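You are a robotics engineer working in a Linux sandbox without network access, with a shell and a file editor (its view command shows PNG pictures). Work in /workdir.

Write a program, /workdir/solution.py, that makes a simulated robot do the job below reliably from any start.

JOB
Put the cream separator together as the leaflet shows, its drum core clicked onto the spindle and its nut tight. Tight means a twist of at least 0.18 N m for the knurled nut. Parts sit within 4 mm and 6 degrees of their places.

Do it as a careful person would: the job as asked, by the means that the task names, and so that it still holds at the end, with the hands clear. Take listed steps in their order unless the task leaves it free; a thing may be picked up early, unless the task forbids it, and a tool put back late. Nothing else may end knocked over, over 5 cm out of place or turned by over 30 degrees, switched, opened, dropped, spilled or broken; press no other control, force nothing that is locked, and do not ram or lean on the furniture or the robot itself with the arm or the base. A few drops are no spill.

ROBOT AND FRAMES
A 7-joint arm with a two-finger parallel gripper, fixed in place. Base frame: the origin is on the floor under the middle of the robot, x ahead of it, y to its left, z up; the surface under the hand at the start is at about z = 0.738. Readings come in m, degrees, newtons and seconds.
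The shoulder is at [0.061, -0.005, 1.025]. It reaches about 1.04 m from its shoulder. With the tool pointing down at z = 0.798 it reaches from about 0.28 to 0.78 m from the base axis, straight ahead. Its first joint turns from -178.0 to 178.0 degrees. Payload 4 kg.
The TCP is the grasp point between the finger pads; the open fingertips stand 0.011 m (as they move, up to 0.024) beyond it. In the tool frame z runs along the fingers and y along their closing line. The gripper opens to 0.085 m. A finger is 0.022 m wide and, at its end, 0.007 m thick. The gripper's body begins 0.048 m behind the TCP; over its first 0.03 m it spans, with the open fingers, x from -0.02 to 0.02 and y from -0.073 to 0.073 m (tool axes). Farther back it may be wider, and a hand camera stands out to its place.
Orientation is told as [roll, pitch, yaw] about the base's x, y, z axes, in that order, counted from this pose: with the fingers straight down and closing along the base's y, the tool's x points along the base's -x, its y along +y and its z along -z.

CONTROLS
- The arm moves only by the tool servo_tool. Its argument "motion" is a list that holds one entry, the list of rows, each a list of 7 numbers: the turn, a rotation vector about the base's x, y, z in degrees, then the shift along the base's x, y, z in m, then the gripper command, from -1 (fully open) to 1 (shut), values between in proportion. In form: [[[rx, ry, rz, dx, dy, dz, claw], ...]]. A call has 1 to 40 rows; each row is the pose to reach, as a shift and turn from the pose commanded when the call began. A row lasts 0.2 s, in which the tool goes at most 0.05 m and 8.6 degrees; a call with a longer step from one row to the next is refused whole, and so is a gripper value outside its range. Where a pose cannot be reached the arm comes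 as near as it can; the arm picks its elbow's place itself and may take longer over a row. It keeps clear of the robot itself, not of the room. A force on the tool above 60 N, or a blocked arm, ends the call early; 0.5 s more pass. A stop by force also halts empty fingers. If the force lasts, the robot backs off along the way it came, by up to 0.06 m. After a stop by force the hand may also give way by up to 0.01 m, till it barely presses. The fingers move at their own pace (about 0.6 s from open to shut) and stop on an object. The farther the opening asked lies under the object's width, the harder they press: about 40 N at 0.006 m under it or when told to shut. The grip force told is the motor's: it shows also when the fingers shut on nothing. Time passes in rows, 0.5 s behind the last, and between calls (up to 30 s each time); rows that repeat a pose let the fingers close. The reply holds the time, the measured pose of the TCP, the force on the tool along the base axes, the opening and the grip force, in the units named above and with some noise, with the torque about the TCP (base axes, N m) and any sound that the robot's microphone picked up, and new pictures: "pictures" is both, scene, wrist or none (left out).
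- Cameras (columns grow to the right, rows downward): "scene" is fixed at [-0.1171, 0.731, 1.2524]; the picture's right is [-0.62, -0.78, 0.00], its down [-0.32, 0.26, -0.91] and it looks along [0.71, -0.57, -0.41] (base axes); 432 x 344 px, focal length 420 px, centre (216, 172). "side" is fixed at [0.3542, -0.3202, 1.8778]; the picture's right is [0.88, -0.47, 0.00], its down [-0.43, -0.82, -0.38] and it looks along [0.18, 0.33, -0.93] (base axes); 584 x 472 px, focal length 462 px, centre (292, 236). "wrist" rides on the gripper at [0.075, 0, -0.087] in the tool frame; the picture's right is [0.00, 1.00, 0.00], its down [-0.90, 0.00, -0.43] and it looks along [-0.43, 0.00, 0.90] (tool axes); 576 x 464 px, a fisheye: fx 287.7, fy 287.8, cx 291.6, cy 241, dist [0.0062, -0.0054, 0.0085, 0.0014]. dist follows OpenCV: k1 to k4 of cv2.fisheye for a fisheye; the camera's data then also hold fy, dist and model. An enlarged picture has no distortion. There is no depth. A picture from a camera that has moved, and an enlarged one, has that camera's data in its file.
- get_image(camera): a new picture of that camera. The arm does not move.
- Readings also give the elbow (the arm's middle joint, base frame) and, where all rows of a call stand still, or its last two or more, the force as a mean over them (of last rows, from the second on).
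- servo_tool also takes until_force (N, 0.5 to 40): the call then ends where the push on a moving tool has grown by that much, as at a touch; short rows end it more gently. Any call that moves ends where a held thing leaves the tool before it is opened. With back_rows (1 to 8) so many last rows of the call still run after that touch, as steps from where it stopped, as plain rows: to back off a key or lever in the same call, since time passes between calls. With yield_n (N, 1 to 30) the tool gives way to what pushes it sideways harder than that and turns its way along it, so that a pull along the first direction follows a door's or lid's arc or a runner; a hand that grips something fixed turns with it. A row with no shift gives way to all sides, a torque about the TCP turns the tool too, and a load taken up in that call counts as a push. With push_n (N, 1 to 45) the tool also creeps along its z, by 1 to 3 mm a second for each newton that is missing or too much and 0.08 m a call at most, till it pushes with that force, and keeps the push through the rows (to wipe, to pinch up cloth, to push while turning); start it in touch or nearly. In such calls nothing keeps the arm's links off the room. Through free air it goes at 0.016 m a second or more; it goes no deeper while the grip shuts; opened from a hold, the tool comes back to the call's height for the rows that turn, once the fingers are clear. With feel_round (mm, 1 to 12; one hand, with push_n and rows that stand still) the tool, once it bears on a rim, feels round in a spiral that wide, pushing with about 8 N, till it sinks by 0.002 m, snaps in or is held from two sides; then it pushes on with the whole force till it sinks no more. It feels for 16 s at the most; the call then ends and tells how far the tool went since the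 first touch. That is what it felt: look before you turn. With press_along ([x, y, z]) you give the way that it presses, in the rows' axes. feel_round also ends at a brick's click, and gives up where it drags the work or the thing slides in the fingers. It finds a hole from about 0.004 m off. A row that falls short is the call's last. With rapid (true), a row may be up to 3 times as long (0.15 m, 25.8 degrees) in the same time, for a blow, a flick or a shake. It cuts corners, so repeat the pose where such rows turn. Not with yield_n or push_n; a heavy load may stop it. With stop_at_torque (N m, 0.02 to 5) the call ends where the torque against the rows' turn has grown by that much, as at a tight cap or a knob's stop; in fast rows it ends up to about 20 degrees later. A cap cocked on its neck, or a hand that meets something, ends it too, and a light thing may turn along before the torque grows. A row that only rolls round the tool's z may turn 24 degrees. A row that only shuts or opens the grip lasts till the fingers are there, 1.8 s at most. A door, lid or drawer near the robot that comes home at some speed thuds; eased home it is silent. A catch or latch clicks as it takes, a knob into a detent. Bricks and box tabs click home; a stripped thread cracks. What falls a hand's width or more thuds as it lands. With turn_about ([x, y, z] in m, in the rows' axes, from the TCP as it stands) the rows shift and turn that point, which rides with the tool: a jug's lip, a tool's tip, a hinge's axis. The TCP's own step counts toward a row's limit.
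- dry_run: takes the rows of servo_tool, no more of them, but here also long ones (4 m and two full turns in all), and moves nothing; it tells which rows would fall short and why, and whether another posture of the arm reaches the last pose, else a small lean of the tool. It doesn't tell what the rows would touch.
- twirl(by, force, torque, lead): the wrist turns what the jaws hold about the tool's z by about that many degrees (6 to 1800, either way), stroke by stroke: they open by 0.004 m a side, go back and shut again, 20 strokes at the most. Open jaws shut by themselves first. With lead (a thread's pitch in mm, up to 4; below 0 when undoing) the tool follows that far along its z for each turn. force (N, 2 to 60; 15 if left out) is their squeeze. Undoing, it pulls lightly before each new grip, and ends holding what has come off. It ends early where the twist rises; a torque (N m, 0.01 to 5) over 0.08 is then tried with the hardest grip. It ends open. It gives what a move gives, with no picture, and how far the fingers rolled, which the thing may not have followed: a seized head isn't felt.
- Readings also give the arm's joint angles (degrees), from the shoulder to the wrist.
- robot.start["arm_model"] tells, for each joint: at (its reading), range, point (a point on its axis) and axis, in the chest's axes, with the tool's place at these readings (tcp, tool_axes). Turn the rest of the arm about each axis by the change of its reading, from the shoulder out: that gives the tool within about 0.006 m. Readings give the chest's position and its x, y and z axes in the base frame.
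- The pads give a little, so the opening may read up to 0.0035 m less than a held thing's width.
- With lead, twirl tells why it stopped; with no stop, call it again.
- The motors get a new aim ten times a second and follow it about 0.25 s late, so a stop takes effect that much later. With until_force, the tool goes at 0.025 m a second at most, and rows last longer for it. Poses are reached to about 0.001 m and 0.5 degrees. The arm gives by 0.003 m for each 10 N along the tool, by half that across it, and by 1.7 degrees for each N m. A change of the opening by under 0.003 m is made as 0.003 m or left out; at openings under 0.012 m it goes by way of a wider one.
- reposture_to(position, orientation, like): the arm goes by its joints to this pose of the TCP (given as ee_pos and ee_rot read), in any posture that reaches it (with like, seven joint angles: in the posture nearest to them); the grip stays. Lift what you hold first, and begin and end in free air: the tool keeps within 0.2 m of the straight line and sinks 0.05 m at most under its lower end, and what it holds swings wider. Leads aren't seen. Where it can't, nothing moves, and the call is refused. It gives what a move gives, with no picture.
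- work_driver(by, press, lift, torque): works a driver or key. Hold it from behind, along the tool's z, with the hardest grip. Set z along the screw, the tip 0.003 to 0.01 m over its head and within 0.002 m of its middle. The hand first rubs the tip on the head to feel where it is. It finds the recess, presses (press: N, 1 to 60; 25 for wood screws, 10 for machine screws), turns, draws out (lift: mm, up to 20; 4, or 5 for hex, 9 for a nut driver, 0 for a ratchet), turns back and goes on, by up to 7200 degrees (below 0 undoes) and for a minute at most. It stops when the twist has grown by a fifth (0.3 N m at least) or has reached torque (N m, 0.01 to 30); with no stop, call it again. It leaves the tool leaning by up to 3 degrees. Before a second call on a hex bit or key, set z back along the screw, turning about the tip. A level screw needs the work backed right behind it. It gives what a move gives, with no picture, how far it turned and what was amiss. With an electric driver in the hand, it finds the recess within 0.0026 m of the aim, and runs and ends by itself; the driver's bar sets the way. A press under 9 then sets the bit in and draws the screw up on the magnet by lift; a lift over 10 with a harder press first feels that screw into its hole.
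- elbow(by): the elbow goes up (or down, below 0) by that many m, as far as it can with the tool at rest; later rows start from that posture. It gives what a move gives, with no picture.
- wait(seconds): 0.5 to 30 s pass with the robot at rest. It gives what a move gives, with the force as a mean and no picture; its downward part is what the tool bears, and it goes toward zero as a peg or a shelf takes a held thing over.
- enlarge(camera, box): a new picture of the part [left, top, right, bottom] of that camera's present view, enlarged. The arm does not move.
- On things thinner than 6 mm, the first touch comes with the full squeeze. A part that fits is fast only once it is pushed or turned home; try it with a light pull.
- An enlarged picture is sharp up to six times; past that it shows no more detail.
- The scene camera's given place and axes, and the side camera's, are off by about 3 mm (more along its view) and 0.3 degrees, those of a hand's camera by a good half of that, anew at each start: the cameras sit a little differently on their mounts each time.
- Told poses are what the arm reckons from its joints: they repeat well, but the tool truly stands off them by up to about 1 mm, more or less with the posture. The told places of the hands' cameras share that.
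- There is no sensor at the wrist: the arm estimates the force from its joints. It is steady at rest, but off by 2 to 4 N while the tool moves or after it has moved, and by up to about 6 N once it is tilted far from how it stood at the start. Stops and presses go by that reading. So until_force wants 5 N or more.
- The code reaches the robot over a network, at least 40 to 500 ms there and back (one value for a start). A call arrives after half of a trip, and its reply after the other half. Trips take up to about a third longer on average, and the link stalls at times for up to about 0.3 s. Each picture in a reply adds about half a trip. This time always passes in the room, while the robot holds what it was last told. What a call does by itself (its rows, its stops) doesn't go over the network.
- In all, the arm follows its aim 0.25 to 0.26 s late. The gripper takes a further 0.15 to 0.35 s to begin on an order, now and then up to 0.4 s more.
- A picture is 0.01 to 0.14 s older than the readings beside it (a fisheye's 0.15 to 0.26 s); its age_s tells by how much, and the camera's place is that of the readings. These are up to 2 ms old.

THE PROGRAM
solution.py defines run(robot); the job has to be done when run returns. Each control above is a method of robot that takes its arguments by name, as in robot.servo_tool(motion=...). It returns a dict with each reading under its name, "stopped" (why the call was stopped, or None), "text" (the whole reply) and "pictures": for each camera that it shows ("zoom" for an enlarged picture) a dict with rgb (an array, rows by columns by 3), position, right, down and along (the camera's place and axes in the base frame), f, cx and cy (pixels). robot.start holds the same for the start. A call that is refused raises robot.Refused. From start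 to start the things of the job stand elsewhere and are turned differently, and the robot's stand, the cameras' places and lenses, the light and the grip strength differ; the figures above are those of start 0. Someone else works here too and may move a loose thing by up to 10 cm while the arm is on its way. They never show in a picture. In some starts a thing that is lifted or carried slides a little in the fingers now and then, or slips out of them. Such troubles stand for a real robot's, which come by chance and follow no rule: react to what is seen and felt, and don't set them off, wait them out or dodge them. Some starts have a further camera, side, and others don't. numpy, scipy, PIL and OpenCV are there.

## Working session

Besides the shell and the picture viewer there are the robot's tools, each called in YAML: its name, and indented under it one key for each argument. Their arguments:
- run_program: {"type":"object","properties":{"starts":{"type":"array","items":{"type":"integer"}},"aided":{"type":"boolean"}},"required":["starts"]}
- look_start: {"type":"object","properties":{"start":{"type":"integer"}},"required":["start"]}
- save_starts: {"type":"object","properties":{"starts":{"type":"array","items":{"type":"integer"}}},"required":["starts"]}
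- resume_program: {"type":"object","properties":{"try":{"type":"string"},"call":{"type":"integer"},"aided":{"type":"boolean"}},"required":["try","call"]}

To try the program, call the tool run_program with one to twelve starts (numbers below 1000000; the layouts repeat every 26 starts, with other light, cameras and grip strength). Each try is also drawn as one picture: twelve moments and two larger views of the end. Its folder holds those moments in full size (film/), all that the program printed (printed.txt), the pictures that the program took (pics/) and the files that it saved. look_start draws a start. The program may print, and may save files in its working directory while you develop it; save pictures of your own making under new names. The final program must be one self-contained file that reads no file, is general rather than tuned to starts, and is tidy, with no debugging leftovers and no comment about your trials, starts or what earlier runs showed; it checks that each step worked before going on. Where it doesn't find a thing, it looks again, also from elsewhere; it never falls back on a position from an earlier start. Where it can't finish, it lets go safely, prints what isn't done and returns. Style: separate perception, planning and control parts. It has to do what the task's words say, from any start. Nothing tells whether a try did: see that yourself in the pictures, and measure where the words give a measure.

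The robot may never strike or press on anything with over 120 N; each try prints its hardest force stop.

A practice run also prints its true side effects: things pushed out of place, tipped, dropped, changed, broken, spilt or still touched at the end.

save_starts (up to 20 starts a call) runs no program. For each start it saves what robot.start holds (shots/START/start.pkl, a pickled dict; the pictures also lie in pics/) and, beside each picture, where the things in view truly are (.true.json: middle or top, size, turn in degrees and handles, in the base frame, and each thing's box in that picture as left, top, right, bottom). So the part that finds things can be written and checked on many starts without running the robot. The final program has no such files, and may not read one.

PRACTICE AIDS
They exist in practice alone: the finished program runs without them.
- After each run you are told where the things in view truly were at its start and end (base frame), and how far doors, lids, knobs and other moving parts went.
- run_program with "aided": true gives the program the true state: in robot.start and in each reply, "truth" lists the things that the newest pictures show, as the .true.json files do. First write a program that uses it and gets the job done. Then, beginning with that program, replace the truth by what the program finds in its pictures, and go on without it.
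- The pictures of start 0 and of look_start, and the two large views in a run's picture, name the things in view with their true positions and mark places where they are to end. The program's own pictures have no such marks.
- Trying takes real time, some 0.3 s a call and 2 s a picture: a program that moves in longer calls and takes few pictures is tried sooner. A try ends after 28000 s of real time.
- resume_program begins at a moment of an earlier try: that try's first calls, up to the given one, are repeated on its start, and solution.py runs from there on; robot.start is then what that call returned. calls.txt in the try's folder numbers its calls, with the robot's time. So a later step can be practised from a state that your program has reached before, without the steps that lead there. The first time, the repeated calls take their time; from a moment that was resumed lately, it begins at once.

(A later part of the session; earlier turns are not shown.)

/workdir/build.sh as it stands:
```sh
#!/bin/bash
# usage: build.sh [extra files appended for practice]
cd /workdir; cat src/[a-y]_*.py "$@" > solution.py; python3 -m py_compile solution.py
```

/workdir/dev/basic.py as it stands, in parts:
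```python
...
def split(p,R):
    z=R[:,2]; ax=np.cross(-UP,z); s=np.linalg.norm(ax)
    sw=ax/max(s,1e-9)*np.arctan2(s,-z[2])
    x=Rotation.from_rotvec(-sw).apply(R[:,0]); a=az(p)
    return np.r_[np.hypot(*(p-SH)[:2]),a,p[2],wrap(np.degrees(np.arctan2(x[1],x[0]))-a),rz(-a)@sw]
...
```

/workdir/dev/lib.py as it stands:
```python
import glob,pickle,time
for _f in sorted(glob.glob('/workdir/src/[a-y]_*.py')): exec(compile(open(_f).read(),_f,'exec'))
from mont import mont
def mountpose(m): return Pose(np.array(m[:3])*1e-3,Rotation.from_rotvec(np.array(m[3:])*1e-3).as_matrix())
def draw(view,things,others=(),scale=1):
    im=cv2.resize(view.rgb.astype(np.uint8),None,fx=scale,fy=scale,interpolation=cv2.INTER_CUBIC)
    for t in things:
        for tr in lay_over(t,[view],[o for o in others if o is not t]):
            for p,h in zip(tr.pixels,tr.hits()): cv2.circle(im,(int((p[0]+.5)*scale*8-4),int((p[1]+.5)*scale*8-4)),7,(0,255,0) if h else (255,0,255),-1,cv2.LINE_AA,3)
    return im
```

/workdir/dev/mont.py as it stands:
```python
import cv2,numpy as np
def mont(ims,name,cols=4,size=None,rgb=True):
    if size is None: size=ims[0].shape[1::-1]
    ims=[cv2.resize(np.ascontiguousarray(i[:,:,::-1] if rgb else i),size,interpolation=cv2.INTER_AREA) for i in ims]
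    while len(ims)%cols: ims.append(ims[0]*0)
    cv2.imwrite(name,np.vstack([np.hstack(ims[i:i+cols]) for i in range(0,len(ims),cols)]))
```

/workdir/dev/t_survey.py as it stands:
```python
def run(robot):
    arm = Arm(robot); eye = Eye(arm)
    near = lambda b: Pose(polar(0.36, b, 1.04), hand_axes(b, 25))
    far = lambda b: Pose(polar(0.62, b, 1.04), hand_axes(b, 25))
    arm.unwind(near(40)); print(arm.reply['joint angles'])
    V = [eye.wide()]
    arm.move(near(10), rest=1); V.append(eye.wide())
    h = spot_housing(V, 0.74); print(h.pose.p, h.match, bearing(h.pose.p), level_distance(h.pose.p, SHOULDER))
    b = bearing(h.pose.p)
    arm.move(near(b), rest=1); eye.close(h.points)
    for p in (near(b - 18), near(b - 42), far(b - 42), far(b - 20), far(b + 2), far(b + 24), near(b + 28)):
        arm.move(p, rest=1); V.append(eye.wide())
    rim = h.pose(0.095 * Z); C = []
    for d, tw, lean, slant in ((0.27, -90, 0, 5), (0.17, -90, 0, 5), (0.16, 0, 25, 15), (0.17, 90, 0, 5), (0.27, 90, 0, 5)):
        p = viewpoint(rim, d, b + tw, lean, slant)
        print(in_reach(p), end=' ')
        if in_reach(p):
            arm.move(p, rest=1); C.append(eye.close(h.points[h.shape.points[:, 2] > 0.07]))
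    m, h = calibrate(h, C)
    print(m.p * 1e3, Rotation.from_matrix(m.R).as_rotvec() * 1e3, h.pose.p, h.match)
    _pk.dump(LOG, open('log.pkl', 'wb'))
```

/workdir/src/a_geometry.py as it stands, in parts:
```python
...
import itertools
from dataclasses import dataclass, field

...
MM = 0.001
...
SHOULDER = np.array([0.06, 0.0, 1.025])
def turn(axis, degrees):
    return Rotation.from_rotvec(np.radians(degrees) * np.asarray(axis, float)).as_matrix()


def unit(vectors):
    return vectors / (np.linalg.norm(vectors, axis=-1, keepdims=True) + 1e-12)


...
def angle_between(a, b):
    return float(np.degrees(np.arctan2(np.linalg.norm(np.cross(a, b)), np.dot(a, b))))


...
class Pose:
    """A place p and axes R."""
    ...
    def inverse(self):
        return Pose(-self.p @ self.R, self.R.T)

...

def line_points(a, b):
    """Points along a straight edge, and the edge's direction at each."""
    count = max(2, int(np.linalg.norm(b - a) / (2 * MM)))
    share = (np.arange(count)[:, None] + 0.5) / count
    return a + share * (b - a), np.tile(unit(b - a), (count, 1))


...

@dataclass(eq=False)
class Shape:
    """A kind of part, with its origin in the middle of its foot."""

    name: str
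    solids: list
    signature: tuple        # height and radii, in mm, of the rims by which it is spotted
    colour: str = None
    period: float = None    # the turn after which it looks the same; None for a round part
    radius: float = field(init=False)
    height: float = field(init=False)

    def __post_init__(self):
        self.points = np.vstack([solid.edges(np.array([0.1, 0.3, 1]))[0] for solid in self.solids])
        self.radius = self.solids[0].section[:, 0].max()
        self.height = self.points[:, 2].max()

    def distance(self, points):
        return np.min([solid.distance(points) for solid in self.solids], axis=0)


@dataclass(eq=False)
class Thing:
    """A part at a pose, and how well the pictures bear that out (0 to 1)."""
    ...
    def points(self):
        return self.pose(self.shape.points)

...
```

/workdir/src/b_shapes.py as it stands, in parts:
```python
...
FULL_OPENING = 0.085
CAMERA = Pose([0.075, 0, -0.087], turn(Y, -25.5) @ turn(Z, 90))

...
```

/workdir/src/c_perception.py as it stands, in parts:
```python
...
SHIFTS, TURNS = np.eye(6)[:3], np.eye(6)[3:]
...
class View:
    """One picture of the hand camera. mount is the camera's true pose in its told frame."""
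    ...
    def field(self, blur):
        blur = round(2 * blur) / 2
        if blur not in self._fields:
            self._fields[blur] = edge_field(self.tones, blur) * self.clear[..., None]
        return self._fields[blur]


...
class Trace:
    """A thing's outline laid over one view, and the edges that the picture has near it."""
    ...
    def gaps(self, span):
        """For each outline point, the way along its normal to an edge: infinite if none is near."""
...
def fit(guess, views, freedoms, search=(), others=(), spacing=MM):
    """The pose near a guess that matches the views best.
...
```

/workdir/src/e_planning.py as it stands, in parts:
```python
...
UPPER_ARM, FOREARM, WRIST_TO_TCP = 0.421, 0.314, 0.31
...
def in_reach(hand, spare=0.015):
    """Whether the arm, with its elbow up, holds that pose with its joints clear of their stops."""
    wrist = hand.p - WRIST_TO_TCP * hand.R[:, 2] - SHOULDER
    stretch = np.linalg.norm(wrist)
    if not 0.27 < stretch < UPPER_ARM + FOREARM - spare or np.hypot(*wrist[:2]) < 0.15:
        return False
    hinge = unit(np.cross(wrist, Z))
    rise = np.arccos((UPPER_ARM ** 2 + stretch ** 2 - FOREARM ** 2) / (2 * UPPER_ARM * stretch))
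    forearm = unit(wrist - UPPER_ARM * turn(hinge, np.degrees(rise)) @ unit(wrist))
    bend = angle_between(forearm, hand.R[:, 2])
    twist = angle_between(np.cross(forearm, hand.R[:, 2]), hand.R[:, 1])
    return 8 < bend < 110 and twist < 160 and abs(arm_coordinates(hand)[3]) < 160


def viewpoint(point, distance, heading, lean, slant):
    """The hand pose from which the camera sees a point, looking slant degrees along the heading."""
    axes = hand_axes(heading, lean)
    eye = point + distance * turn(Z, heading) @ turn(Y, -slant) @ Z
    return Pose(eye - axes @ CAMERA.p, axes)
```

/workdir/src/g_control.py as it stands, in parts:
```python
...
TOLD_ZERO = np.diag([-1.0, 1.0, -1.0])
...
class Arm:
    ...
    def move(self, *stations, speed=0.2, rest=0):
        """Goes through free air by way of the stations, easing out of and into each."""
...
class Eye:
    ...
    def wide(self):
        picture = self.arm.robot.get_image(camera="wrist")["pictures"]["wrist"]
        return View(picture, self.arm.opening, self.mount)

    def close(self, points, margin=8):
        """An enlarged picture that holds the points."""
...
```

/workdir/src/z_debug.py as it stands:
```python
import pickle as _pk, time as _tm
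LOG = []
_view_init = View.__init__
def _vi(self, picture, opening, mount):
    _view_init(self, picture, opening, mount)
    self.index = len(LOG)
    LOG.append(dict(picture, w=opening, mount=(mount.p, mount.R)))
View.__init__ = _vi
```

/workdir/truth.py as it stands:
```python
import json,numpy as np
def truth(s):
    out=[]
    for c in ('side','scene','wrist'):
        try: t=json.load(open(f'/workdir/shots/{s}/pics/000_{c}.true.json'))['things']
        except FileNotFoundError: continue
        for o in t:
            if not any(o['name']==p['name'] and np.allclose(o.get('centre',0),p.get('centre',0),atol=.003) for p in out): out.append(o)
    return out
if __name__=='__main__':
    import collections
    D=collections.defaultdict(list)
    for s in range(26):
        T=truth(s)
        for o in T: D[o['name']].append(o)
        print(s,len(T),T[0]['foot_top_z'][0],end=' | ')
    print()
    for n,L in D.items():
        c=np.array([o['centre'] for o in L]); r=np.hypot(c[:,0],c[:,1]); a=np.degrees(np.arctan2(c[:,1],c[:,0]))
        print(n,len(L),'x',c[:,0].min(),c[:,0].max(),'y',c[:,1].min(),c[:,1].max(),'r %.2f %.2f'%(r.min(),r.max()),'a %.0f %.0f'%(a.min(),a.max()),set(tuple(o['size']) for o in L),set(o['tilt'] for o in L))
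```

run_program:
  starts: [0,9]
  aided: true

```text
start 0: the program ran to its end; ended at 43 s after 28 calls; force stops 0; side effects: none; picture: runs/008_start0/film.png
truly, at the start (base frame, m): cone disc middle [0.608, -0.084, 0.753], turned -152.0 degrees; cone disc middle [0.514, -0.144, 0.753], turned -18.0 degrees; cone disc middle [0.519, -0.271, 0.753], turned 125.0 degrees; drum hood middle [0.485, 0.109, 0.773], turned 96.0 degrees; milk spout middle [0.436, 0.299, 0.754], turned 98.0 degrees; cream spout middle [0.715, -0.329, 0.754], turned 155.0 degrees; float chamber middle [0.639, 0.265, 0.774], turned -76.0 degrees; orange float middle [0.548, -0.001, 0.751], turned -80.0 degrees; milk hopper middle [0.593, 0.446, 0.777], turned -77.0 degrees; red stopper middle [0.703, 0.014, 0.787], turned -92.0 degrees; drum core middle [0.733, -0.078, 0.785], turned -93.0 degrees; knurled nut middle [0.557, -0.391, 0.744], turned 144.0 degrees
truly, at the end (base frame, m): cone disc middle [0.608, -0.084, 0.753], turned -152.0 degrees; cone disc middle [0.514, -0.144, 0.753], turned -18.0 degrees; cone disc middle [0.519, -0.271, 0.753], turned 125.0 degrees; drum hood middle [0.485, 0.109, 0.773], turned 96.0 degrees; milk spout middle [0.436, 0.299, 0.754], turned 98.0 degrees; cream spout middle [0.715, -0.329, 0.754], turned 155.0 degrees; float chamber middle [0.639, 0.265, 0.774], turned -76.0 degrees; orange float middle [0.548, -0.001, 0.751], turned -80.0 degrees; milk hopper middle [0.593, 0.446, 0.777], turned -77.0 degrees; red stopper middle [0.703, 0.014, 0.787], turned -92.0 degrees; drum core middle [0.733, -0.078, 0.785], turned -93.0 degrees; knurled nut middle [0.557, -0.391, 0.744], turned 144.0 degrees; wiring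 chart middle [0.927, -0.014, 0.86], turned 103.0 degrees
[11.6, -8.5, -23.7, 120.2, -7.5, 43.0, 8.6]
[0.65875471 0.09117835 0.73659467] 0.508819538670285 8.658480898159853 0.6056572438365796
True True False True True [0.67540858 1.0417151  0.51704908] [0.12649373 0.02195261 0.05997709] [0.65661001 0.08945507 0.73776807] 1.0

start 9: the program ran to its end; ended at 44 s after 28 calls; force stops 0; side effects: none; picture: runs/008_start9/film.png
truly, at the start (base frame, m): cone disc middle [0.622, 0.092, 0.761], turned -155.0 degrees; cone disc middle [0.494, 0.083, 0.761], turned 127.0 degrees; cone disc middle [0.647, -0.072, 0.761], turned -13.0 degrees; drum hood middle [0.412, 0.164, 0.78], turned -64.0 degrees; milk spout middle [0.303, 0.345, 0.762], turned 132.0 degrees; cream spout middle [0.838, -0.002, 0.762], turned -35.0 degrees; float chamber middle [0.49, 0.438, 0.782], turned -56.0 degrees; orange float middle [0.447, 0.275, 0.759], turned -48.0 degrees; milk hopper middle [0.354, 0.583, 0.785], turned -50.0 degrees; red stopper middle [0.579, 0.168, 0.795], turned -137.0 degrees; drum core middle [0.752, 0.183, 0.792], turned 161.0 degrees; knurled nut middle [0.739, -0.163, 0.752], turned -13.0 degrees
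truly, at the end (base frame, m): cone disc middle [0.622, 0.092, 0.761], turned -155.0 degrees; cone disc middle [0.494, 0.083, 0.761], turned 127.0 degrees; cone disc middle [0.647, -0.072, 0.761], turned -13.0 degrees; drum hood middle [0.412, 0.164, 0.78], turned -64.0 degrees; milk spout middle [0.303, 0.345, 0.762], turned 132.0 degrees; cream spout middle [0.838, -0.002, 0.762], turned -35.0 degrees; float chamber middle [0.49, 0.438, 0.782], turned -56.0 degrees; orange float middle [0.447, 0.275, 0.759], turned -48.0 degrees; milk hopper middle [0.354, 0.583, 0.785], turned -50.0 degrees; red stopper middle [0.579, 0.168, 0.795], turned -137.0 degrees; drum core middle [0.752, 0.183, 0.792], turned 161.0 degrees; knurled nut middle [0.739, -0.163, 0.752], turned -13.0 degrees; wiring chart middle [0.878, 0.298, 0.868], turned 131.0 degrees
[16.2, -8.3, -19.6, 120.2, -6.6, 43.0, 7.5]
[0.5904433  0.26200214 0.75047389] 0.5385674931129476 26.28617228984094 0.5916208404603778
True True False True True [0.14106744 1.18846075 0.5487145 ] [ 2.42899422 -0.70783578 -0.37316922] [0.59184367 0.26242847 0.75084179] 1.0
```

```bash
df -h /workdir | tail -1
```

```text
/dev/vda        252G  1.7G   80G   2% /
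```

```bash
cd /workdir; python3 - <<'EOF'
s=open('dev/t_survey.py').read()
s=s.replace("((0.27, -90, 0, 5), (0.17, -90, 0, 5), (0.16, 0, 25, 15), (0.17, 90, 0, 5), (0.27, 90, 0, 5))","((0.26, -80, 35, 25), (0.18, -80, 5, 0), (0.17, 0, 25, 10), (0.29, 0, 25, 0), (0.18, 80, 5, 0), (0.26, 80, 35, 25))")
s=s.replace("        arm.move(p, rest=1); V.append(eye.wide())\n    rim","        arm.move(p, rest=1); V.append(eye.wide())\n        if len(V) == 6: eye.close(arm.pose(np.array(list(itertools.product((-.011, .011), (-.05, .05), (-.01, .011))))))\n    rim")
open('dev/t_survey.py','w').write(s)
EOF
cd dev; python3 -c "
from lib import *
h=viewpoint(np.array([.65,.09,.83]),.17,9,25,10)
wrist = h.p - WRIST_TO_TCP * h.R[:, 2] - SHOULDER
stretch=np.linalg.norm(wrist);hinge = unit(np.cross(wrist, Z))
rise = np.arccos((UPPER_ARM ** 2 + stretch ** 2 - FOREARM ** 2) / (2 * UPPER_ARM * stretch))
forearm = unit(wrist - UPPER_ARM * turn(hinge, np.degrees(rise)) @ unit(wrist))
print(stretch,forearm,angle_between(forearm,h.R[:,2]),angle_between(np.cross(forearm, h.R[:, 2]), h.R[:, 1]))
"; cd ..; sed -i 's/twist = angle_between(np.cross(forearm, hand.R\[:, 2\]), hand.R\[:, 1\])/twist = angle_between(np.cross(hand.R[:, 2], forearm), hand.R[:, 1])/' src/e_planning.py; ./build.sh src/z_debug.py dev/t_survey.py
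```

```text
0.4295341158237968 [ 0.66847907  0.10012533 -0.73696041] 17.52879026363184 178.91930035807837
```

run_program:
  starts: [0,9,18,3,12,13]
  aided: true

```text
start 0: the program ran to its end; ended at 47 s after 33 calls; force stops 0; side effects: none; picture: runs/009_start0/film.png
truly, at the start (base frame, m): cone disc middle [0.608, -0.084, 0.753], turned -152.0 degrees; cone disc middle [0.514, -0.144, 0.753], turned -18.0 degrees; cone disc middle [0.519, -0.271, 0.753], turned 125.0 degrees; drum hood middle [0.485, 0.109, 0.773], turned 96.0 degrees; milk spout middle [0.436, 0.299, 0.754], turned 98.0 degrees; cream spout middle [0.715, -0.329, 0.754], turned 155.0 degrees; float chamber middle [0.639, 0.265, 0.774], turned -76.0 degrees; orange float middle [0.548, -0.001, 0.751], turned -80.0 degrees; milk hopper middle [0.593, 0.446, 0.777], turned -77.0 degrees; red stopper middle [0.703, 0.014, 0.787], turned -92.0 degrees; drum core middle [0.733, -0.078, 0.785], turned -93.0 degrees; knurled nut middle [0.557, -0.391, 0.744], turned 144.0 degrees
truly, at the end (base frame, m): cone disc middle [0.608, -0.084, 0.753], turned -152.0 degrees; cone disc middle [0.514, -0.144, 0.753], turned -18.0 degrees; cone disc middle [0.519, -0.271, 0.753], turned 125.0 degrees; drum hood middle [0.485, 0.109, 0.773], turned 96.0 degrees; milk spout middle [0.436, 0.299, 0.754], turned 98.0 degrees; cream spout middle [0.715, -0.329, 0.754], turned 155.0 degrees; float chamber middle [0.639, 0.265, 0.774], turned -76.0 degrees; orange float middle [0.548, -0.001, 0.751], turned -80.0 degrees; milk hopper middle [0.593, 0.446, 0.777], turned -77.0 degrees; red stopper middle [0.703, 0.014, 0.787], turned -92.0 degrees; drum core middle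 [0.733, -0.078, 0.785], turned -93.0 degrees; knurled nut middle [0.557, -0.391, 0.744], turned 144.0 degrees; wiring chart middle [0.927, -0.014, 0.86], turned 103.0 degrees
[11.6, -8.5, -23.7, 120.2, -7.5, 43.0, 8.6]
[0.65720526 0.091078   0.7392673 ] 0.5061058344640434 8.67119519827273 0.6041103587043636
True True True True True True [0.42662261 0.91037037 0.04604189] [-0.54987713  0.07192919  3.66798938] [0.65650099 0.08943411 0.73778165] 1.0

start 9: the program ran to its end; ended at 48 s after 33 calls; force stops 0; side effects: none; picture: runs/009_start9/film.png
truly, at the start (base frame, m): cone disc middle [0.622, 0.092, 0.761], turned -155.0 degrees; cone disc middle [0.494, 0.083, 0.761], turned 127.0 degrees; cone disc middle [0.647, -0.072, 0.761], turned -13.0 degrees; drum hood middle [0.412, 0.164, 0.78], turned -64.0 degrees; milk spout middle [0.303, 0.345, 0.762], turned 132.0 degrees; cream spout middle [0.838, -0.002, 0.762], turned -35.0 degrees; float chamber middle [0.49, 0.438, 0.782], turned -56.0 degrees; orange float middle [0.447, 0.275, 0.759], turned -48.0 degrees; milk hopper middle [0.354, 0.583, 0.785], turned -50.0 degrees; red stopper middle [0.579, 0.168, 0.795], turned -137.0 degrees; drum core middle [0.752, 0.183, 0.792], turned 161.0 degrees; knurled nut middle [0.739, -0.163, 0.752], turned -13.0 degrees
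truly, at the end (base frame, m): cone disc middle [0.622, 0.092, 0.761], turned -155.0 degrees; cone disc middle [0.494, 0.083, 0.761], turned 127.0 degrees; cone disc middle [0.647, -0.072, 0.761], turned -13.0 degrees; drum hood middle [0.412, 0.164, 0.78], turned -64.0 degrees; milk spout middle [0.303, 0.345, 0.762], turned 132.0 degrees; cream spout middle [0.838, -0.002, 0.762], turned -35.0 degrees; float chamber middle [0.49, 0.438, 0.782], turned -56.0 degrees; orange float middle [0.447, 0.275, 0.759], turned -48.0 degrees; milk hopper middle [0.354, 0.583, 0.785], turned -50.0 degrees; red stopper middle [0.579, 0.168, 0.795], turned -137.0 degrees; drum core middle [0.752, 0.183, 0.792], turned 161.0 degrees; knurled nut middle [0.739, -0.163, 0.752], turned -13.0 degrees; wiring chart middle [0.878, 0.298, 0.868], turned 131.0 degrees
[16.2, -8.3, -19.6, 120.2, -6.6, 43.0, 7.5]
[0.5904433  0.26200214 0.75047389] 0.5385674931129476 26.28617228984094 0.5916208404603778
True True True True True True [ 0.34600306 -1.28191982  5.10332186] [ 1.23939847 -0.94923757  1.74485299] [0.59189821 0.26223517 0.74558308] 1.0

start 18: the program ran to its end; ended at 58 s after 33 calls; force stops 0; side effects: none; picture: runs/009_start18/film.png
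truly, at the start (base frame, m): cone disc middle [0.757, 0.208, 0.76], turned -68.0 degrees; cone disc middle [0.53, 0.16, 0.76], turned -162.0 degrees; cone disc middle [0.451, 0.093, 0.76], turned -134.0 degrees; drum hood middle [0.373, 0.17, 0.779], turned 148.0 degrees; milk spout middle [0.131, 0.34, 0.761], turned -67.0 degrees; cream spout middle [0.732, -0.093, 0.761], turned -47.0 degrees; float chamber middle [0.397, 0.467, 0.781], turned -36.0 degrees; orange float middle [0.334, 0.271, 0.758], turned -37.0 degrees; milk hopper middle [0.22, 0.573, 0.784], turned -45.0 degrees; red stopper middle [0.6, 0.43, 0.756], turned -39.0 degrees; drum core middle [0.615, 0.26, 0.791], turned 32.0 degrees; knurled nut middle [0.728, 0.076, 0.751], turned 75.0 degrees
truly, at the end (base frame, m): cone disc middle [0.757, 0.208, 0.76], turned -68.0 degrees; cone disc middle [0.53, 0.16, 0.76], turned -162.0 degrees; cone disc middle [0.451, 0.093, 0.76], turned -134.0 degrees; drum hood middle [0.373, 0.17, 0.779], turned 148.0 degrees; milk spout middle [0.131, 0.34, 0.761], turned -67.0 degrees; cream spout middle [0.732, -0.093, 0.761], turned -47.0 degrees; float chamber middle [0.397, 0.467, 0.781], turned -36.0 degrees; orange float middle [0.334, 0.271, 0.758], turned -37.0 degrees; milk hopper middle [0.22, 0.573, 0.784], turned -45.0 degrees; red stopper middle [0.6, 0.43, 0.756], turned -39.0 degrees; drum core middle [0.615, 0.26, 0.791], turned 32.0 degrees; knurled nut middle [0.728, 0.076, 0.751], turned 75.0 degrees; wiring chart middle [0.76, 0.408, 0.867], turned 139.0 degrees
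[15.6, -8.5, -20.2, 120.3, -6.7, 42.8, 7.8]
[0.48053574 0.32912436 0.74777306] 0.5827725437415882 38.04783946742613 0.5340160643149787
True True True True True True [0.02408184 0.08672333 2.84729433] [2.10641441 1.42135478 1.33372533] [0.48135068 0.32902302 0.74375655] 1.0

start 3: the program ran to its end; ended at 48 s after 33 calls; force stops 0; side effects: none; picture: runs/009_start3/film.png
truly, at the start (base frame, m): cone disc middle [0.691, -0.037, 0.758], turned -71.0 degrees; cone disc middle [0.693, -0.18, 0.758], turned 36.0 degrees; cone disc middle [0.738, -0.272, 0.758], turned 33.0 degrees; drum hood middle [0.48, -0.021, 0.778], turned 160.0 degrees; milk spout middle [0.4, 0.243, 0.759], turned 124.0 degrees; cream spout middle [0.92, -0.266, 0.759], turned 146.0 degrees; float chamber middle [0.607, 0.278, 0.779], turned -57.0 degrees; orange float middle [0.554, 0.125, 0.756], turned -57.0 degrees; milk hopper middle [0.5, 0.424, 0.782], turned -58.0 degrees; red stopper middle [0.577, -0.118, 0.792], turned -40.0 degrees; drum core middle [0.804, 0.031, 0.79], turned 175.0 degrees; knurled nut middle [0.846, -0.102, 0.749], turned -130.0 degrees; separator leaflet middle [0.702, 0.51, 0.876], turned -58.0 degrees
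truly, at the end (base frame, m): cone disc middle [0.691, -0.037, 0.758], turned -71.0 degrees; cone disc middle [0.693, -0.18, 0.758], turned 36.0 degrees; cone disc middle [0.738, -0.272, 0.758], turned 33.0 degrees; drum hood middle [0.48, -0.021, 0.778], turned 160.0 degrees; milk spout middle [0.4, 0.243, 0.759], turned 124.0 degrees; cream spout middle [0.92, -0.266, 0.759], turned 146.0 degrees; float chamber middle [0.607, 0.278, 0.779], turned -57.0 degrees; orange float middle [0.554, 0.125, 0.756], turned -57.0 degrees; milk hopper middle [0.5, 0.424, 0.782], turned -58.0 degrees; red stopper middle [0.577, -0.118, 0.792], turned -40.0 degrees; drum core middle [0.804, 0.031, 0.79], turned 175.0 degrees; knurled nut middle [0.846, -0.102, 0.749], turned -130.0 degrees; wiring chart middle [0.967, 0.099, 0.865], turned 122.0 degrees
[12.2, -8.6, -23.3, 120.4, -7.3, 42.6, 8.4]
[0.67650072 0.10790129 0.74691484] 0.5149051490514905 9.927477377998423 0.6258720558269104
True True True True True True [-1.16227341 -0.09975195  1.49569303] [2.99192052 2.25598238 2.13489747] [0.67786493 0.10813562 0.74313274] 1.0

start 12: the program ran to its end; ended at 45 s after 33 calls; force stops 0; side effects: none; picture: runs/009_start12/film.png
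truly, at the start (base frame, m): cone disc middle [0.454, 0.318, 0.748], turned -53.0 degrees; cone disc middle [0.52, 0.405, 0.748], turned -26.0 degrees; cone disc middle [0.611, 0.22, 0.748], turned 2.0 degrees; drum hood middle [0.27, 0.394, 0.768], turned -21.0 degrees; milk spout middle [0.089, 0.478, 0.749], turned 159.0 degrees; cream spout middle [0.742, 0.408, 0.749], turned -23.0 degrees; float chamber middle [0.249, 0.65, 0.769], turned -34.0 degrees; orange float middle [0.311, 0.5, 0.746], turned -40.0 degrees; milk hopper middle [0.087, 0.737, 0.772], turned -30.0 degrees; red stopper middle [0.551, 0.275, 0.782], turned 77.0 degrees; drum core middle [0.572, 0.489, 0.78], turned -28.0 degrees; knurled nut middle [0.795, 0.22, 0.739], turned -97.0 degrees
truly, at the end (base frame, m): cone disc middle [0.454, 0.318, 0.748], turned -53.0 degrees; cone disc middle [0.52, 0.405, 0.748], turned -26.0 degrees; cone disc middle [0.611, 0.22, 0.748], turned 2.0 degrees; drum hood middle [0.27, 0.394, 0.768], turned -21.0 degrees; milk spout middle [0.089, 0.478, 0.749], turned 159.0 degrees; cream spout middle [0.742, 0.408, 0.749], turned -23.0 degrees; float chamber middle [0.249, 0.65, 0.769], turned -34.0 degrees; orange float middle [0.311, 0.5, 0.746], turned -40.0 degrees; milk hopper middle [0.087, 0.737, 0.772], turned -30.0 degrees; red stopper middle [0.551, 0.275, 0.782], turned 77.0 degrees; drum core middle [0.572, 0.489, 0.78], turned -28.0 degrees; knurled nut middle [0.795, 0.22, 0.739], turned -97.0 degrees; wiring chart middle [0.676, 0.66, 0.855], turned 150.0 degrees
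[10.9, -8.4, -24.1, 119.9, -7.9, 43.2, 9.3]
[0.41804146 0.53043717 0.73535797] 0.5335235378031383 55.98091897492386 0.6399666244427271
True True True True True True [-0.05267899  0.43217608  3.01659088] [-0.56728529 -0.64463267 -0.26679915] [0.41701557 0.52981824 0.73092059] 1.0

start 13: the program ran to its end; ended at 45 s after 33 calls; force stops 0; side effects: none; picture: runs/009_start13/film.png
truly, at the start (base frame, m): cone disc middle [0.626, 0.129, 0.756], turned -69.0 degrees; cone disc middle [0.608, -0.037, 0.756], turned -59.0 degrees; cone disc middle [0.659, -0.158, 0.756], turned 38.0 degrees; drum hood middle [0.469, 0.122, 0.776], turned 164.0 degrees; milk spout middle [0.396, 0.379, 0.757], turned 122.0 degrees; cream spout middle [0.848, -0.074, 0.757], turned 60.0 degrees; float chamber middle [0.535, 0.463, 0.777], turned -145.0 degrees; orange float middle [0.54, 0.268, 0.754], turned -53.0 degrees; milk hopper middle [0.391, 0.649, 0.78], turned 14.0 degrees; red stopper middle [0.74, -0.202, 0.79], turned -71.0 degrees; drum core middle [0.769, 0.171, 0.788], turned -158.0 degrees; knurled nut middle [0.567, 0.053, 0.747], turned 161.0 degrees
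truly, at the end (base frame, m): cone disc middle [0.626, 0.129, 0.756], turned -69.0 degrees; cone disc middle [0.608, -0.037, 0.756], turned -59.0 degrees; cone disc middle [0.659, -0.158, 0.756], turned 38.0 degrees; drum hood middle [0.469, 0.122, 0.776], turned 164.0 degrees; milk spout middle [0.396, 0.379, 0.757], turned 122.0 degrees; cream spout middle [0.848, -0.074, 0.757], turned 60.0 degrees; float chamber middle [0.535, 0.463, 0.777], turned -145.0 degrees; orange float middle [0.54, 0.268, 0.754], turned -53.0 degrees; milk hopper middle [0.391, 0.649, 0.78], turned 14.0 degrees; red stopper middle [0.74, -0.202, 0.79], turned -71.0 degrees; drum core middle [0.769, 0.171, 0.788], turned -158.0 degrees; knurled nut middle [0.567, 0.053, 0.747], turned 161.0 degrees; wiring chart middle [0.935, 0.255, 0.863], turned 122.0 degrees
[14.0, -8.6, -21.6, 120.5, -7.2, 42.5, 8.3]
[0.64658711 0.26407571 0.7398578 ] 0.4839142091152815 24.236802589788105 0.6432887474773539
True True True True True True [-0.46075127  0.21488385 -0.49157622] [-1.18934193  5.14668619  2.4878964 ] [0.64638452 0.2624035  0.74033549] 1.0
```

```bash
cd /workdir/dev; python3 -c "
from lib import *
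ims=[]
for s in (0,9,18,3,12,13):
    L=pickle.load(open(f'../runs/009_start{s}/log.pkl','rb')); p=L[7]; ims.append((255*(p['rgb'][170:400]/255.)**.6).astype(np.uint8)); print(p['f'],p['w'])
mont(ims,'../my/t.jpg',2,(864,345))"
```

```text
500.1 0.0852
500.1 0.0852
500.1 0.0851
500.1 0.0852
500.1 0.0853
500.1 0.0852
```

View /workdir/my/t.jpg

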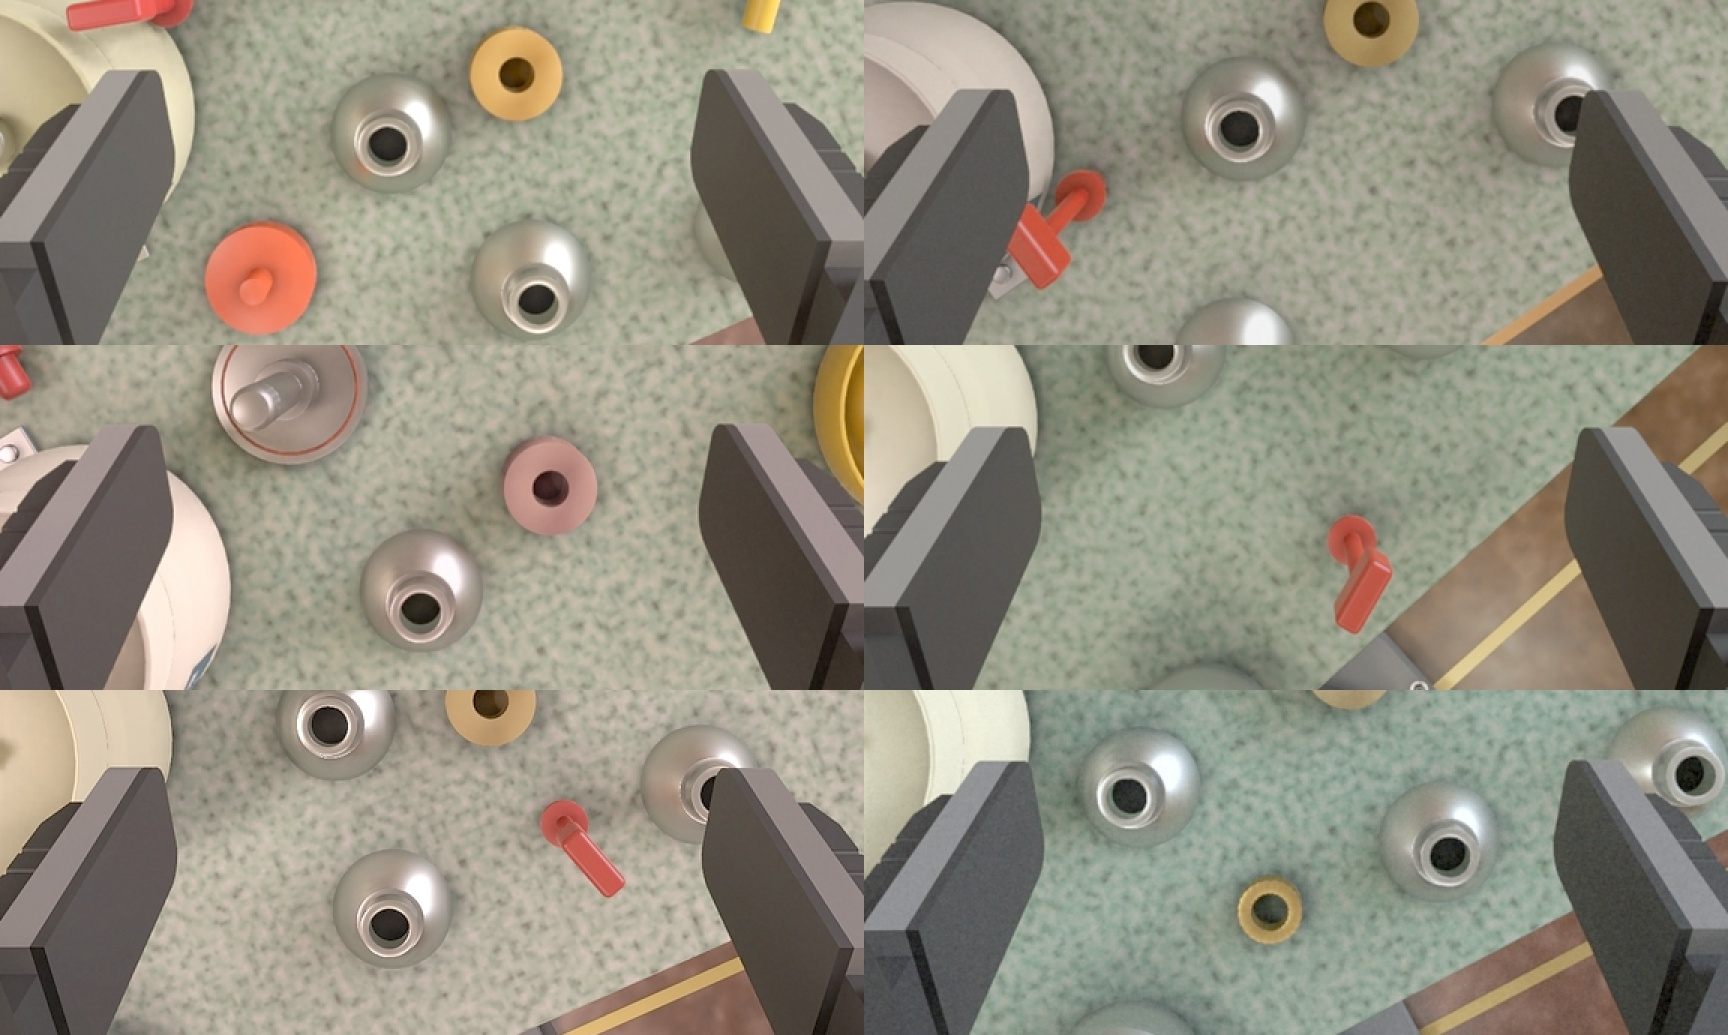

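```bash
cd /workdir/dev; python3 -c "
from lib import *
L=pickle.load(open('../runs/007_start0/log.pkl','rb'))
c=np.array([(p['position']-p['tcp'])@p['R'] for p in L]);print(c.mean(0)*1e3,c.std(0)*1e3, np.mean([p['along']@p['R'] for p in L],0))
o=[]
for s in range(26):
    d=pickle.load(open(f'../shots/{s}/start.pkl','rb'));p=d['pictures']['wrist'];R=Rotation.from_euler('xyz',d['ee_rot'],degrees=True).as_matrix()@TOLD_ZERO
    o.append(np.r_[(p['position']-d['ee_pos'])@R*1e3,p['along']@R,p['cx'],p['cy'],p['dist']])
print(np.mean(o,0).round(4),np.std(o,0).round(4))
"
cd ../src; python3 - <<'EOF'
s=open('a_geometry.py').read()
s=s.replace('''@dataclass(eq=False)
class Shape:''','''class Wire:
    """Straight edges, each from one point to another in mm, with no body."""

    def __init__(self, lines):
        pieces = [line_points(np.array(a) * MM, np.array(b) * MM) for a, b in lines]
        self.points, self.directions = (np.vstack(column) for column in zip(*pieces))

    def distance(self, points):
        return np.ones(points.shape[:-1])

    def edges(self, eye):
        return self.points, self.directions


@dataclass(eq=False)
class Shape:''')
s=s.replace('''    signature: tuple        # height and radii, in mm, of the rims by which it is spotted
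    colour: str = None
    period: float = None    # the turn after which it looks the same; None for a round part
    radius: float = field(init=False)
    height: float = field(init=False)
''','''    signature: tuple = None  # height and radii, in mm, of the rims by which it is spotted
    colour: str = None
    period: float = None     # the turn after which it looks the same; None for a round part
''')
s=s.replace('''        self.radius = self.solids[0].section[:, 0].max()
        self.height = self.points[:, 2].max()
''','''        self.height = self.points[:, 2].max()

    @property
    def radius(self):
        return self.solids[0].section[:, 0].max()
''')
s=s.replace("from dataclasses import dataclass, field","from dataclasses import dataclass")
open('a_geometry.py','w').write(s)
EOF
cd ../dev; cat > pads.py <<'EOF'
from lib import *
import sys; sys.path.append('..')
from truth import truth
from scipy.optimize import minimize
CAMERA.p[:]=[0.0746,0,-0.0878]
def pads(x):
    return Shape('pads',[Wire([((a[0],a[1]*s,a[2]),(b[0],b[1]*s,b[2])) for s in (-1,1) for a,b in [((11,x[0],-24),(11,x[0],5)),((x[1],44,10),(x[1],49,10)),((x[1],44,10),(x[1],49,10)),((-6,42.7,x[2]),(6,42.7,x[2])),((x[3],42.7,-20),(x[3],42.7,5)),((11,44,x[4]),(11,49,x[4]))]])])
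D=[]
for s in (0,9,18,3,12,13):
    L=pickle.load(open(f'../runs/009_start{s}/log.pkl','rb')); v=View(L[7],.085,Pose()); v.clear[:]=1; D.append((s,v,L))
x=np.array([50.2,10.2,11,-11,-26.5])
for it in range(4):
    ims=[];G=[]
    for s,v,L in D:
        hand=v.camera*CAMERA.inverse()
        t=fit(Thing(pads(x),hand),[v],SHIFTS,np.c_[v.camera.R.T*[[5],[5],[10]],np.zeros((3,3))]*MM,spacing=.6*MM)
        tr=Trace(t,v); g=tr.gaps(1.2*MM); P=tr.points*1e3; sg=np.sign(P[:,1]); sl=tr.slopes[:,:3]@t.pose.R
        ms=[abs(abs(P[:,1])-x[0])<1e-6,abs(P[:,2]-10)<1e-6,abs(P[:,2]-x[2])<1e-6,abs(P[:,0]-x[3])<1e-6,abs(P[:,2]-x[4])<1e-6]
        G.append([np.median((g/d)[m&np.isfinite(g)])*1e3 for m,d in zip(ms,(sl[:,1]*sg,sl[:,0],sl[:,2],sl[:,0],sl[:,2]))])
        if it==3: print(s,np.round(-(t.pose.p-hand.p)@v.camera.R*1e3,2),round(t.match,2),np.round(G[-1],2))
        ims.append(draw(v,[t])[170:400])
    x+=np.nanmedian(G,0)*[1,1,0,1,1]; print(x)
mont(ims[:2],'../my/t.jpg',2,(864,345))
EOF
python3 pads.py 2>&1 | grep -v Warn
```

```text
[ 74.88419013  -0.13337673 -87.74799974] [0.14160198 0.15370015 0.202079  ] [-4.30719792e-01  2.33554266e-05  9.02495724e-01]
[ 7.48034e+01 -9.05000e-02 -8.77702e+01 -4.30500e-01 -1.00000e-04
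  9.02600e-01  2.91600e+02  2.41000e+02  6.20000e-03 -5.40000e-03
  8.50000e-03  1.40000e-03] [0.1472 0.1735 0.1161 0.0008 0.0009 0.0004 0.     0.     0.     0.
 0.     0.    ]
  return _methods._mean(a, axis=axis, dtype=dtype,
  ret = ret.dtype.type(ret / rcount)
[ 50.20599096  10.11449188  11.         -11.57608908 -28.03150816]
[ 50.22270107  10.26366561  11.         -11.66953453 -28.0641997 ]
[ 50.23172113  10.22161146  11.         -11.69438897 -28.11595307]
0 [ 3.98 -1.44 -9.68] 0.62 [ 0.02 -0.01  0.07 -0.08 -0.38]
9 [ 2.85 -3.2  -1.5 ] 0.69 [ 0.01 -0.07  0.41 -0.01   nan]
18 [ 2.58 -2.15 -4.87] 0.74 [ 0.02  1.55  0.05 -0.08  0.01]
3 [ 2.17 -2.51 -5.76] 0.74 [ 0.   -0.07  0.27 -0.02 -0.09]
12 [-3.33 -1.87 -5.18] 0.73 [ 0.02 -0.27  0.15 -0.02 -0.01]
13 [-2.64 -1.17 -9.29] 0.74 [ 0.02 -0.24  0.16 -0.04 -0.03]
[ 50.2505426   10.15264822  11.         -11.72611277 -28.14566066]
```

View /workdir/my/t.jpg

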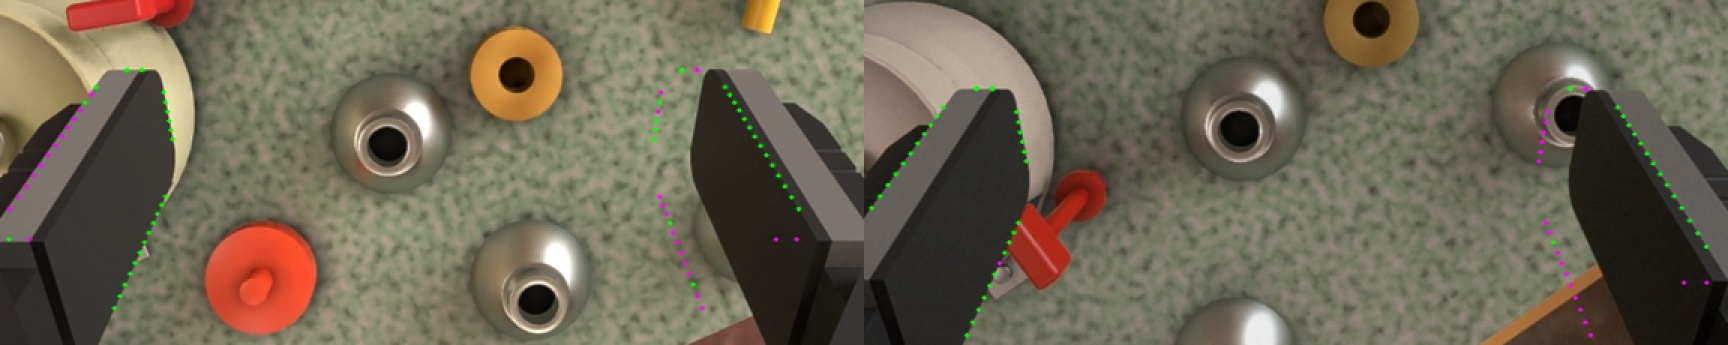

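```bash
cd /workdir/dev; python3 -c "
from lib import *
CAMERA.p[:]=[0.0748,-0.0001,-0.0878]
L=pickle.load(open('../runs/009_start0/log.pkl','rb'));p=L[7]
for m in ([0]*6,[1.48,0.76,0.72,-0.78,-2.92,1.94]):
  cam=CAMERA*mountpose(m)
  for n,(u,v),x in (('tip outer L',(107,70),10.5),('tip outer R',(757,70),10.5),('tip inner L',(156,71),10.5),('tip in R',(708,70),10.5),('rear L',(47,242),11),('rear R',(819,240),11),('far L',(165,180),-11),('far R',(700,180),-11),('tipedge L',(170,120),0),('tipedge R',(696,120),0)):
    d=cam.R@np.array([(u/1.5-p['cx'])/p['f'],(170+v/1.5-p['cy'])/p['f'],1]); t=(x*MM-cam.p[0])/d[0]; print(n,((cam.p+t*d)*1e3).round(1))
"
```

```text
tip outer L [ 10.5 -50.8   9.8]
tip outer R [10.5 49.5  9.8]
tip inner L [ 10.5 -43.2   9.5]
tip in R [10.5 41.9  9.8]
rear L [ 11.  -43.5 -25.5]
rear R [ 11.   42.8 -25.2]
far L [-11.  -45.1   9.5]
far R [-11.   43.8   9.5]
tipedge L [  0.  -43.1  11.1]
tipedge R [ 0.  42.  11.1]
tip outer L [ 10.5 -49.    8.6]
tip outer R [10.5 49.6  8.3]
tip inner L [ 10.5 -41.4   8.3]
tip in R [10.5 42.2  8.3]
rear L [ 11.  -41.7 -26.2]
rear R [ 11.   43.2 -26. ]
far L [-11.  -43.6   8.6]
far R [-11.   44.3   8.4]
tipedge L [  0.  -41.5  10.1]
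tipedge R [ 0.  42.5  9.9]
```

```bash
cd /workdir/dev; sed -i 's/CAMERA = Pose(\[0.075, 0, -0.087\]/CAMERA = Pose([0.0748, 0, -0.0878]/' ../src/b_shapes.py; cat > /tmp/a.py <<'EOF'
exec(open('pads.py').read().split('for it in')[0])
s,v,L=D[0]
v=View(L[7],.085,mountpose([1.0,0.76,0.3,-0.78,-1.92,1.94])); v.clear[:]=1
hand=v.told*CAMERA.inverse()
t=Thing(pads(x),hand)
u=fit(t,[v],SHIFTS); print(u.match,(u.pose.p-hand.p)*1e3)
mont([draw(v,[t],scale=2)[380:800],draw(v,[u],scale=2)[380:800]],'../my/t.jpg',1)
EOF
PYTHONPATH=. python3 /tmp/a.py
```

```text
Traceback (most recent call last):
  File "/tmp/a.py", line 1, in <module>
    exec(open('pads.py').read().split('for it in')[0])
    ~~~~^^^^^^^^^^^^^^^^^^^^^^^^^^^^^^^^^^^^^^^^^^^^^^
  File "<string>", line 1, in <module>
  File "/workdir/dev/lib.py", line 2, in <module>
    for _f in sorted(glob.glob('/workdir/src/[a-y]_*.py')): exec(compile(open(_f).read(),_f,'exec'))
                                                            ~~~~^^^^^^^^^^^^^^^^^^^^^^^^^^^^^^^^^^^^
  File "/workdir/src/a_geometry.py", line 14, in <module>
    import cv2
ModuleNotFoundError: No module named 'cv2'
```

View /workdir/my/t.jpg

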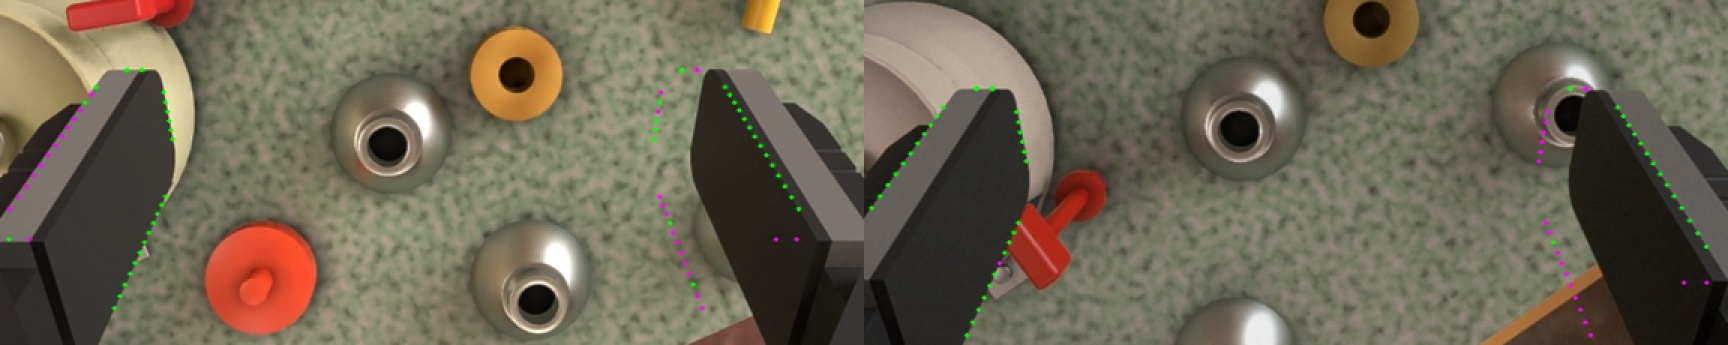

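```bash
cd /workdir/dev; python3 - < /tmp/a.py
```

```text
0.5694444444444444 [-0.16245007 -0.16994952 -0.20687078]
```

View /workdir/my/t.jpg

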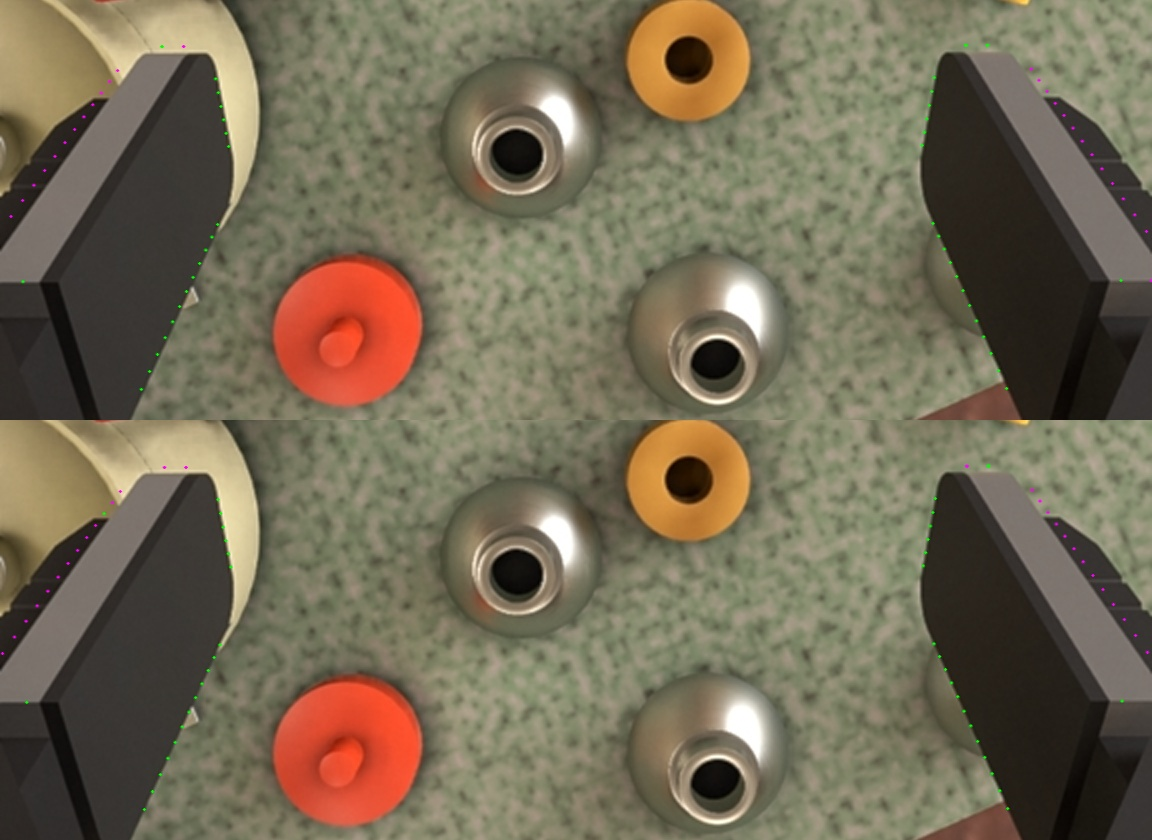

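```bash
cd /workdir/dev; sed -i 's/x=np.array(\[50.2,10.2,11,-11,-26.5\])/x=np.array([49.1,9.3,11,-11,-26.5])/; s/CAMERA.p\[:\].*//; s/,49,/,48.5,/g; s/,44,/,43.5,/g' pads.py; sed -i 's/pieces = \[line_points(np.array(a) \* MM, np.array(b) \* MM) for a, b in lines\]/pieces = [line_points(np.array(a) * MM, np.array(b) * MM, MM) for a, b in lines]/; s/^def line_points(a, b):/def line_points(a, b, spacing=2 * MM):/; s|int(np.linalg.norm(b - a) / (2 \* MM))|int(np.linalg.norm(b - a) / spacing)|' ../src/a_geometry.py; python3 pads.py 2>&1 | grep -v Warn
```

```text
  return _methods._mean(a, axis=axis, dtype=dtype,
  ret = ret.dtype.type(ret / rcount)
[ 49.17492977   9.25194313  11.         -11.15260329 -26.60358446]
[ 49.19266599   9.22274414  11.         -11.15337688 -26.64774216]
[ 49.20203403   9.19689579  11.         -11.13845997 -26.66685231]
0 [0.48 1.01 0.22] 0.93 [ 0.01  0.   -0.    0.01  0.01]
9 [ 0.14 -1.09  5.67] 0.89 [0.01 0.01 0.04 0.02  nan]
18 [-0.13 -0.16  2.62] 0.9 [ 0.   -0.03  0.09  0.03 -0.71]
3 [-0.52 -0.59  1.97] 0.95 [0.01 0.01 0.   0.   0.06]
12 [-0.61  0.11  2.27] 0.95 [ 0.01 -0.02  0.02 -0.02 -0.02]
13 [ 0.09  0.68 -1.32] 0.95 [ 0.01 -0.04  0.05  0.02 -0.12]
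[ 49.20950833   9.1867405   11.         -11.12616377 -26.68601403]
```

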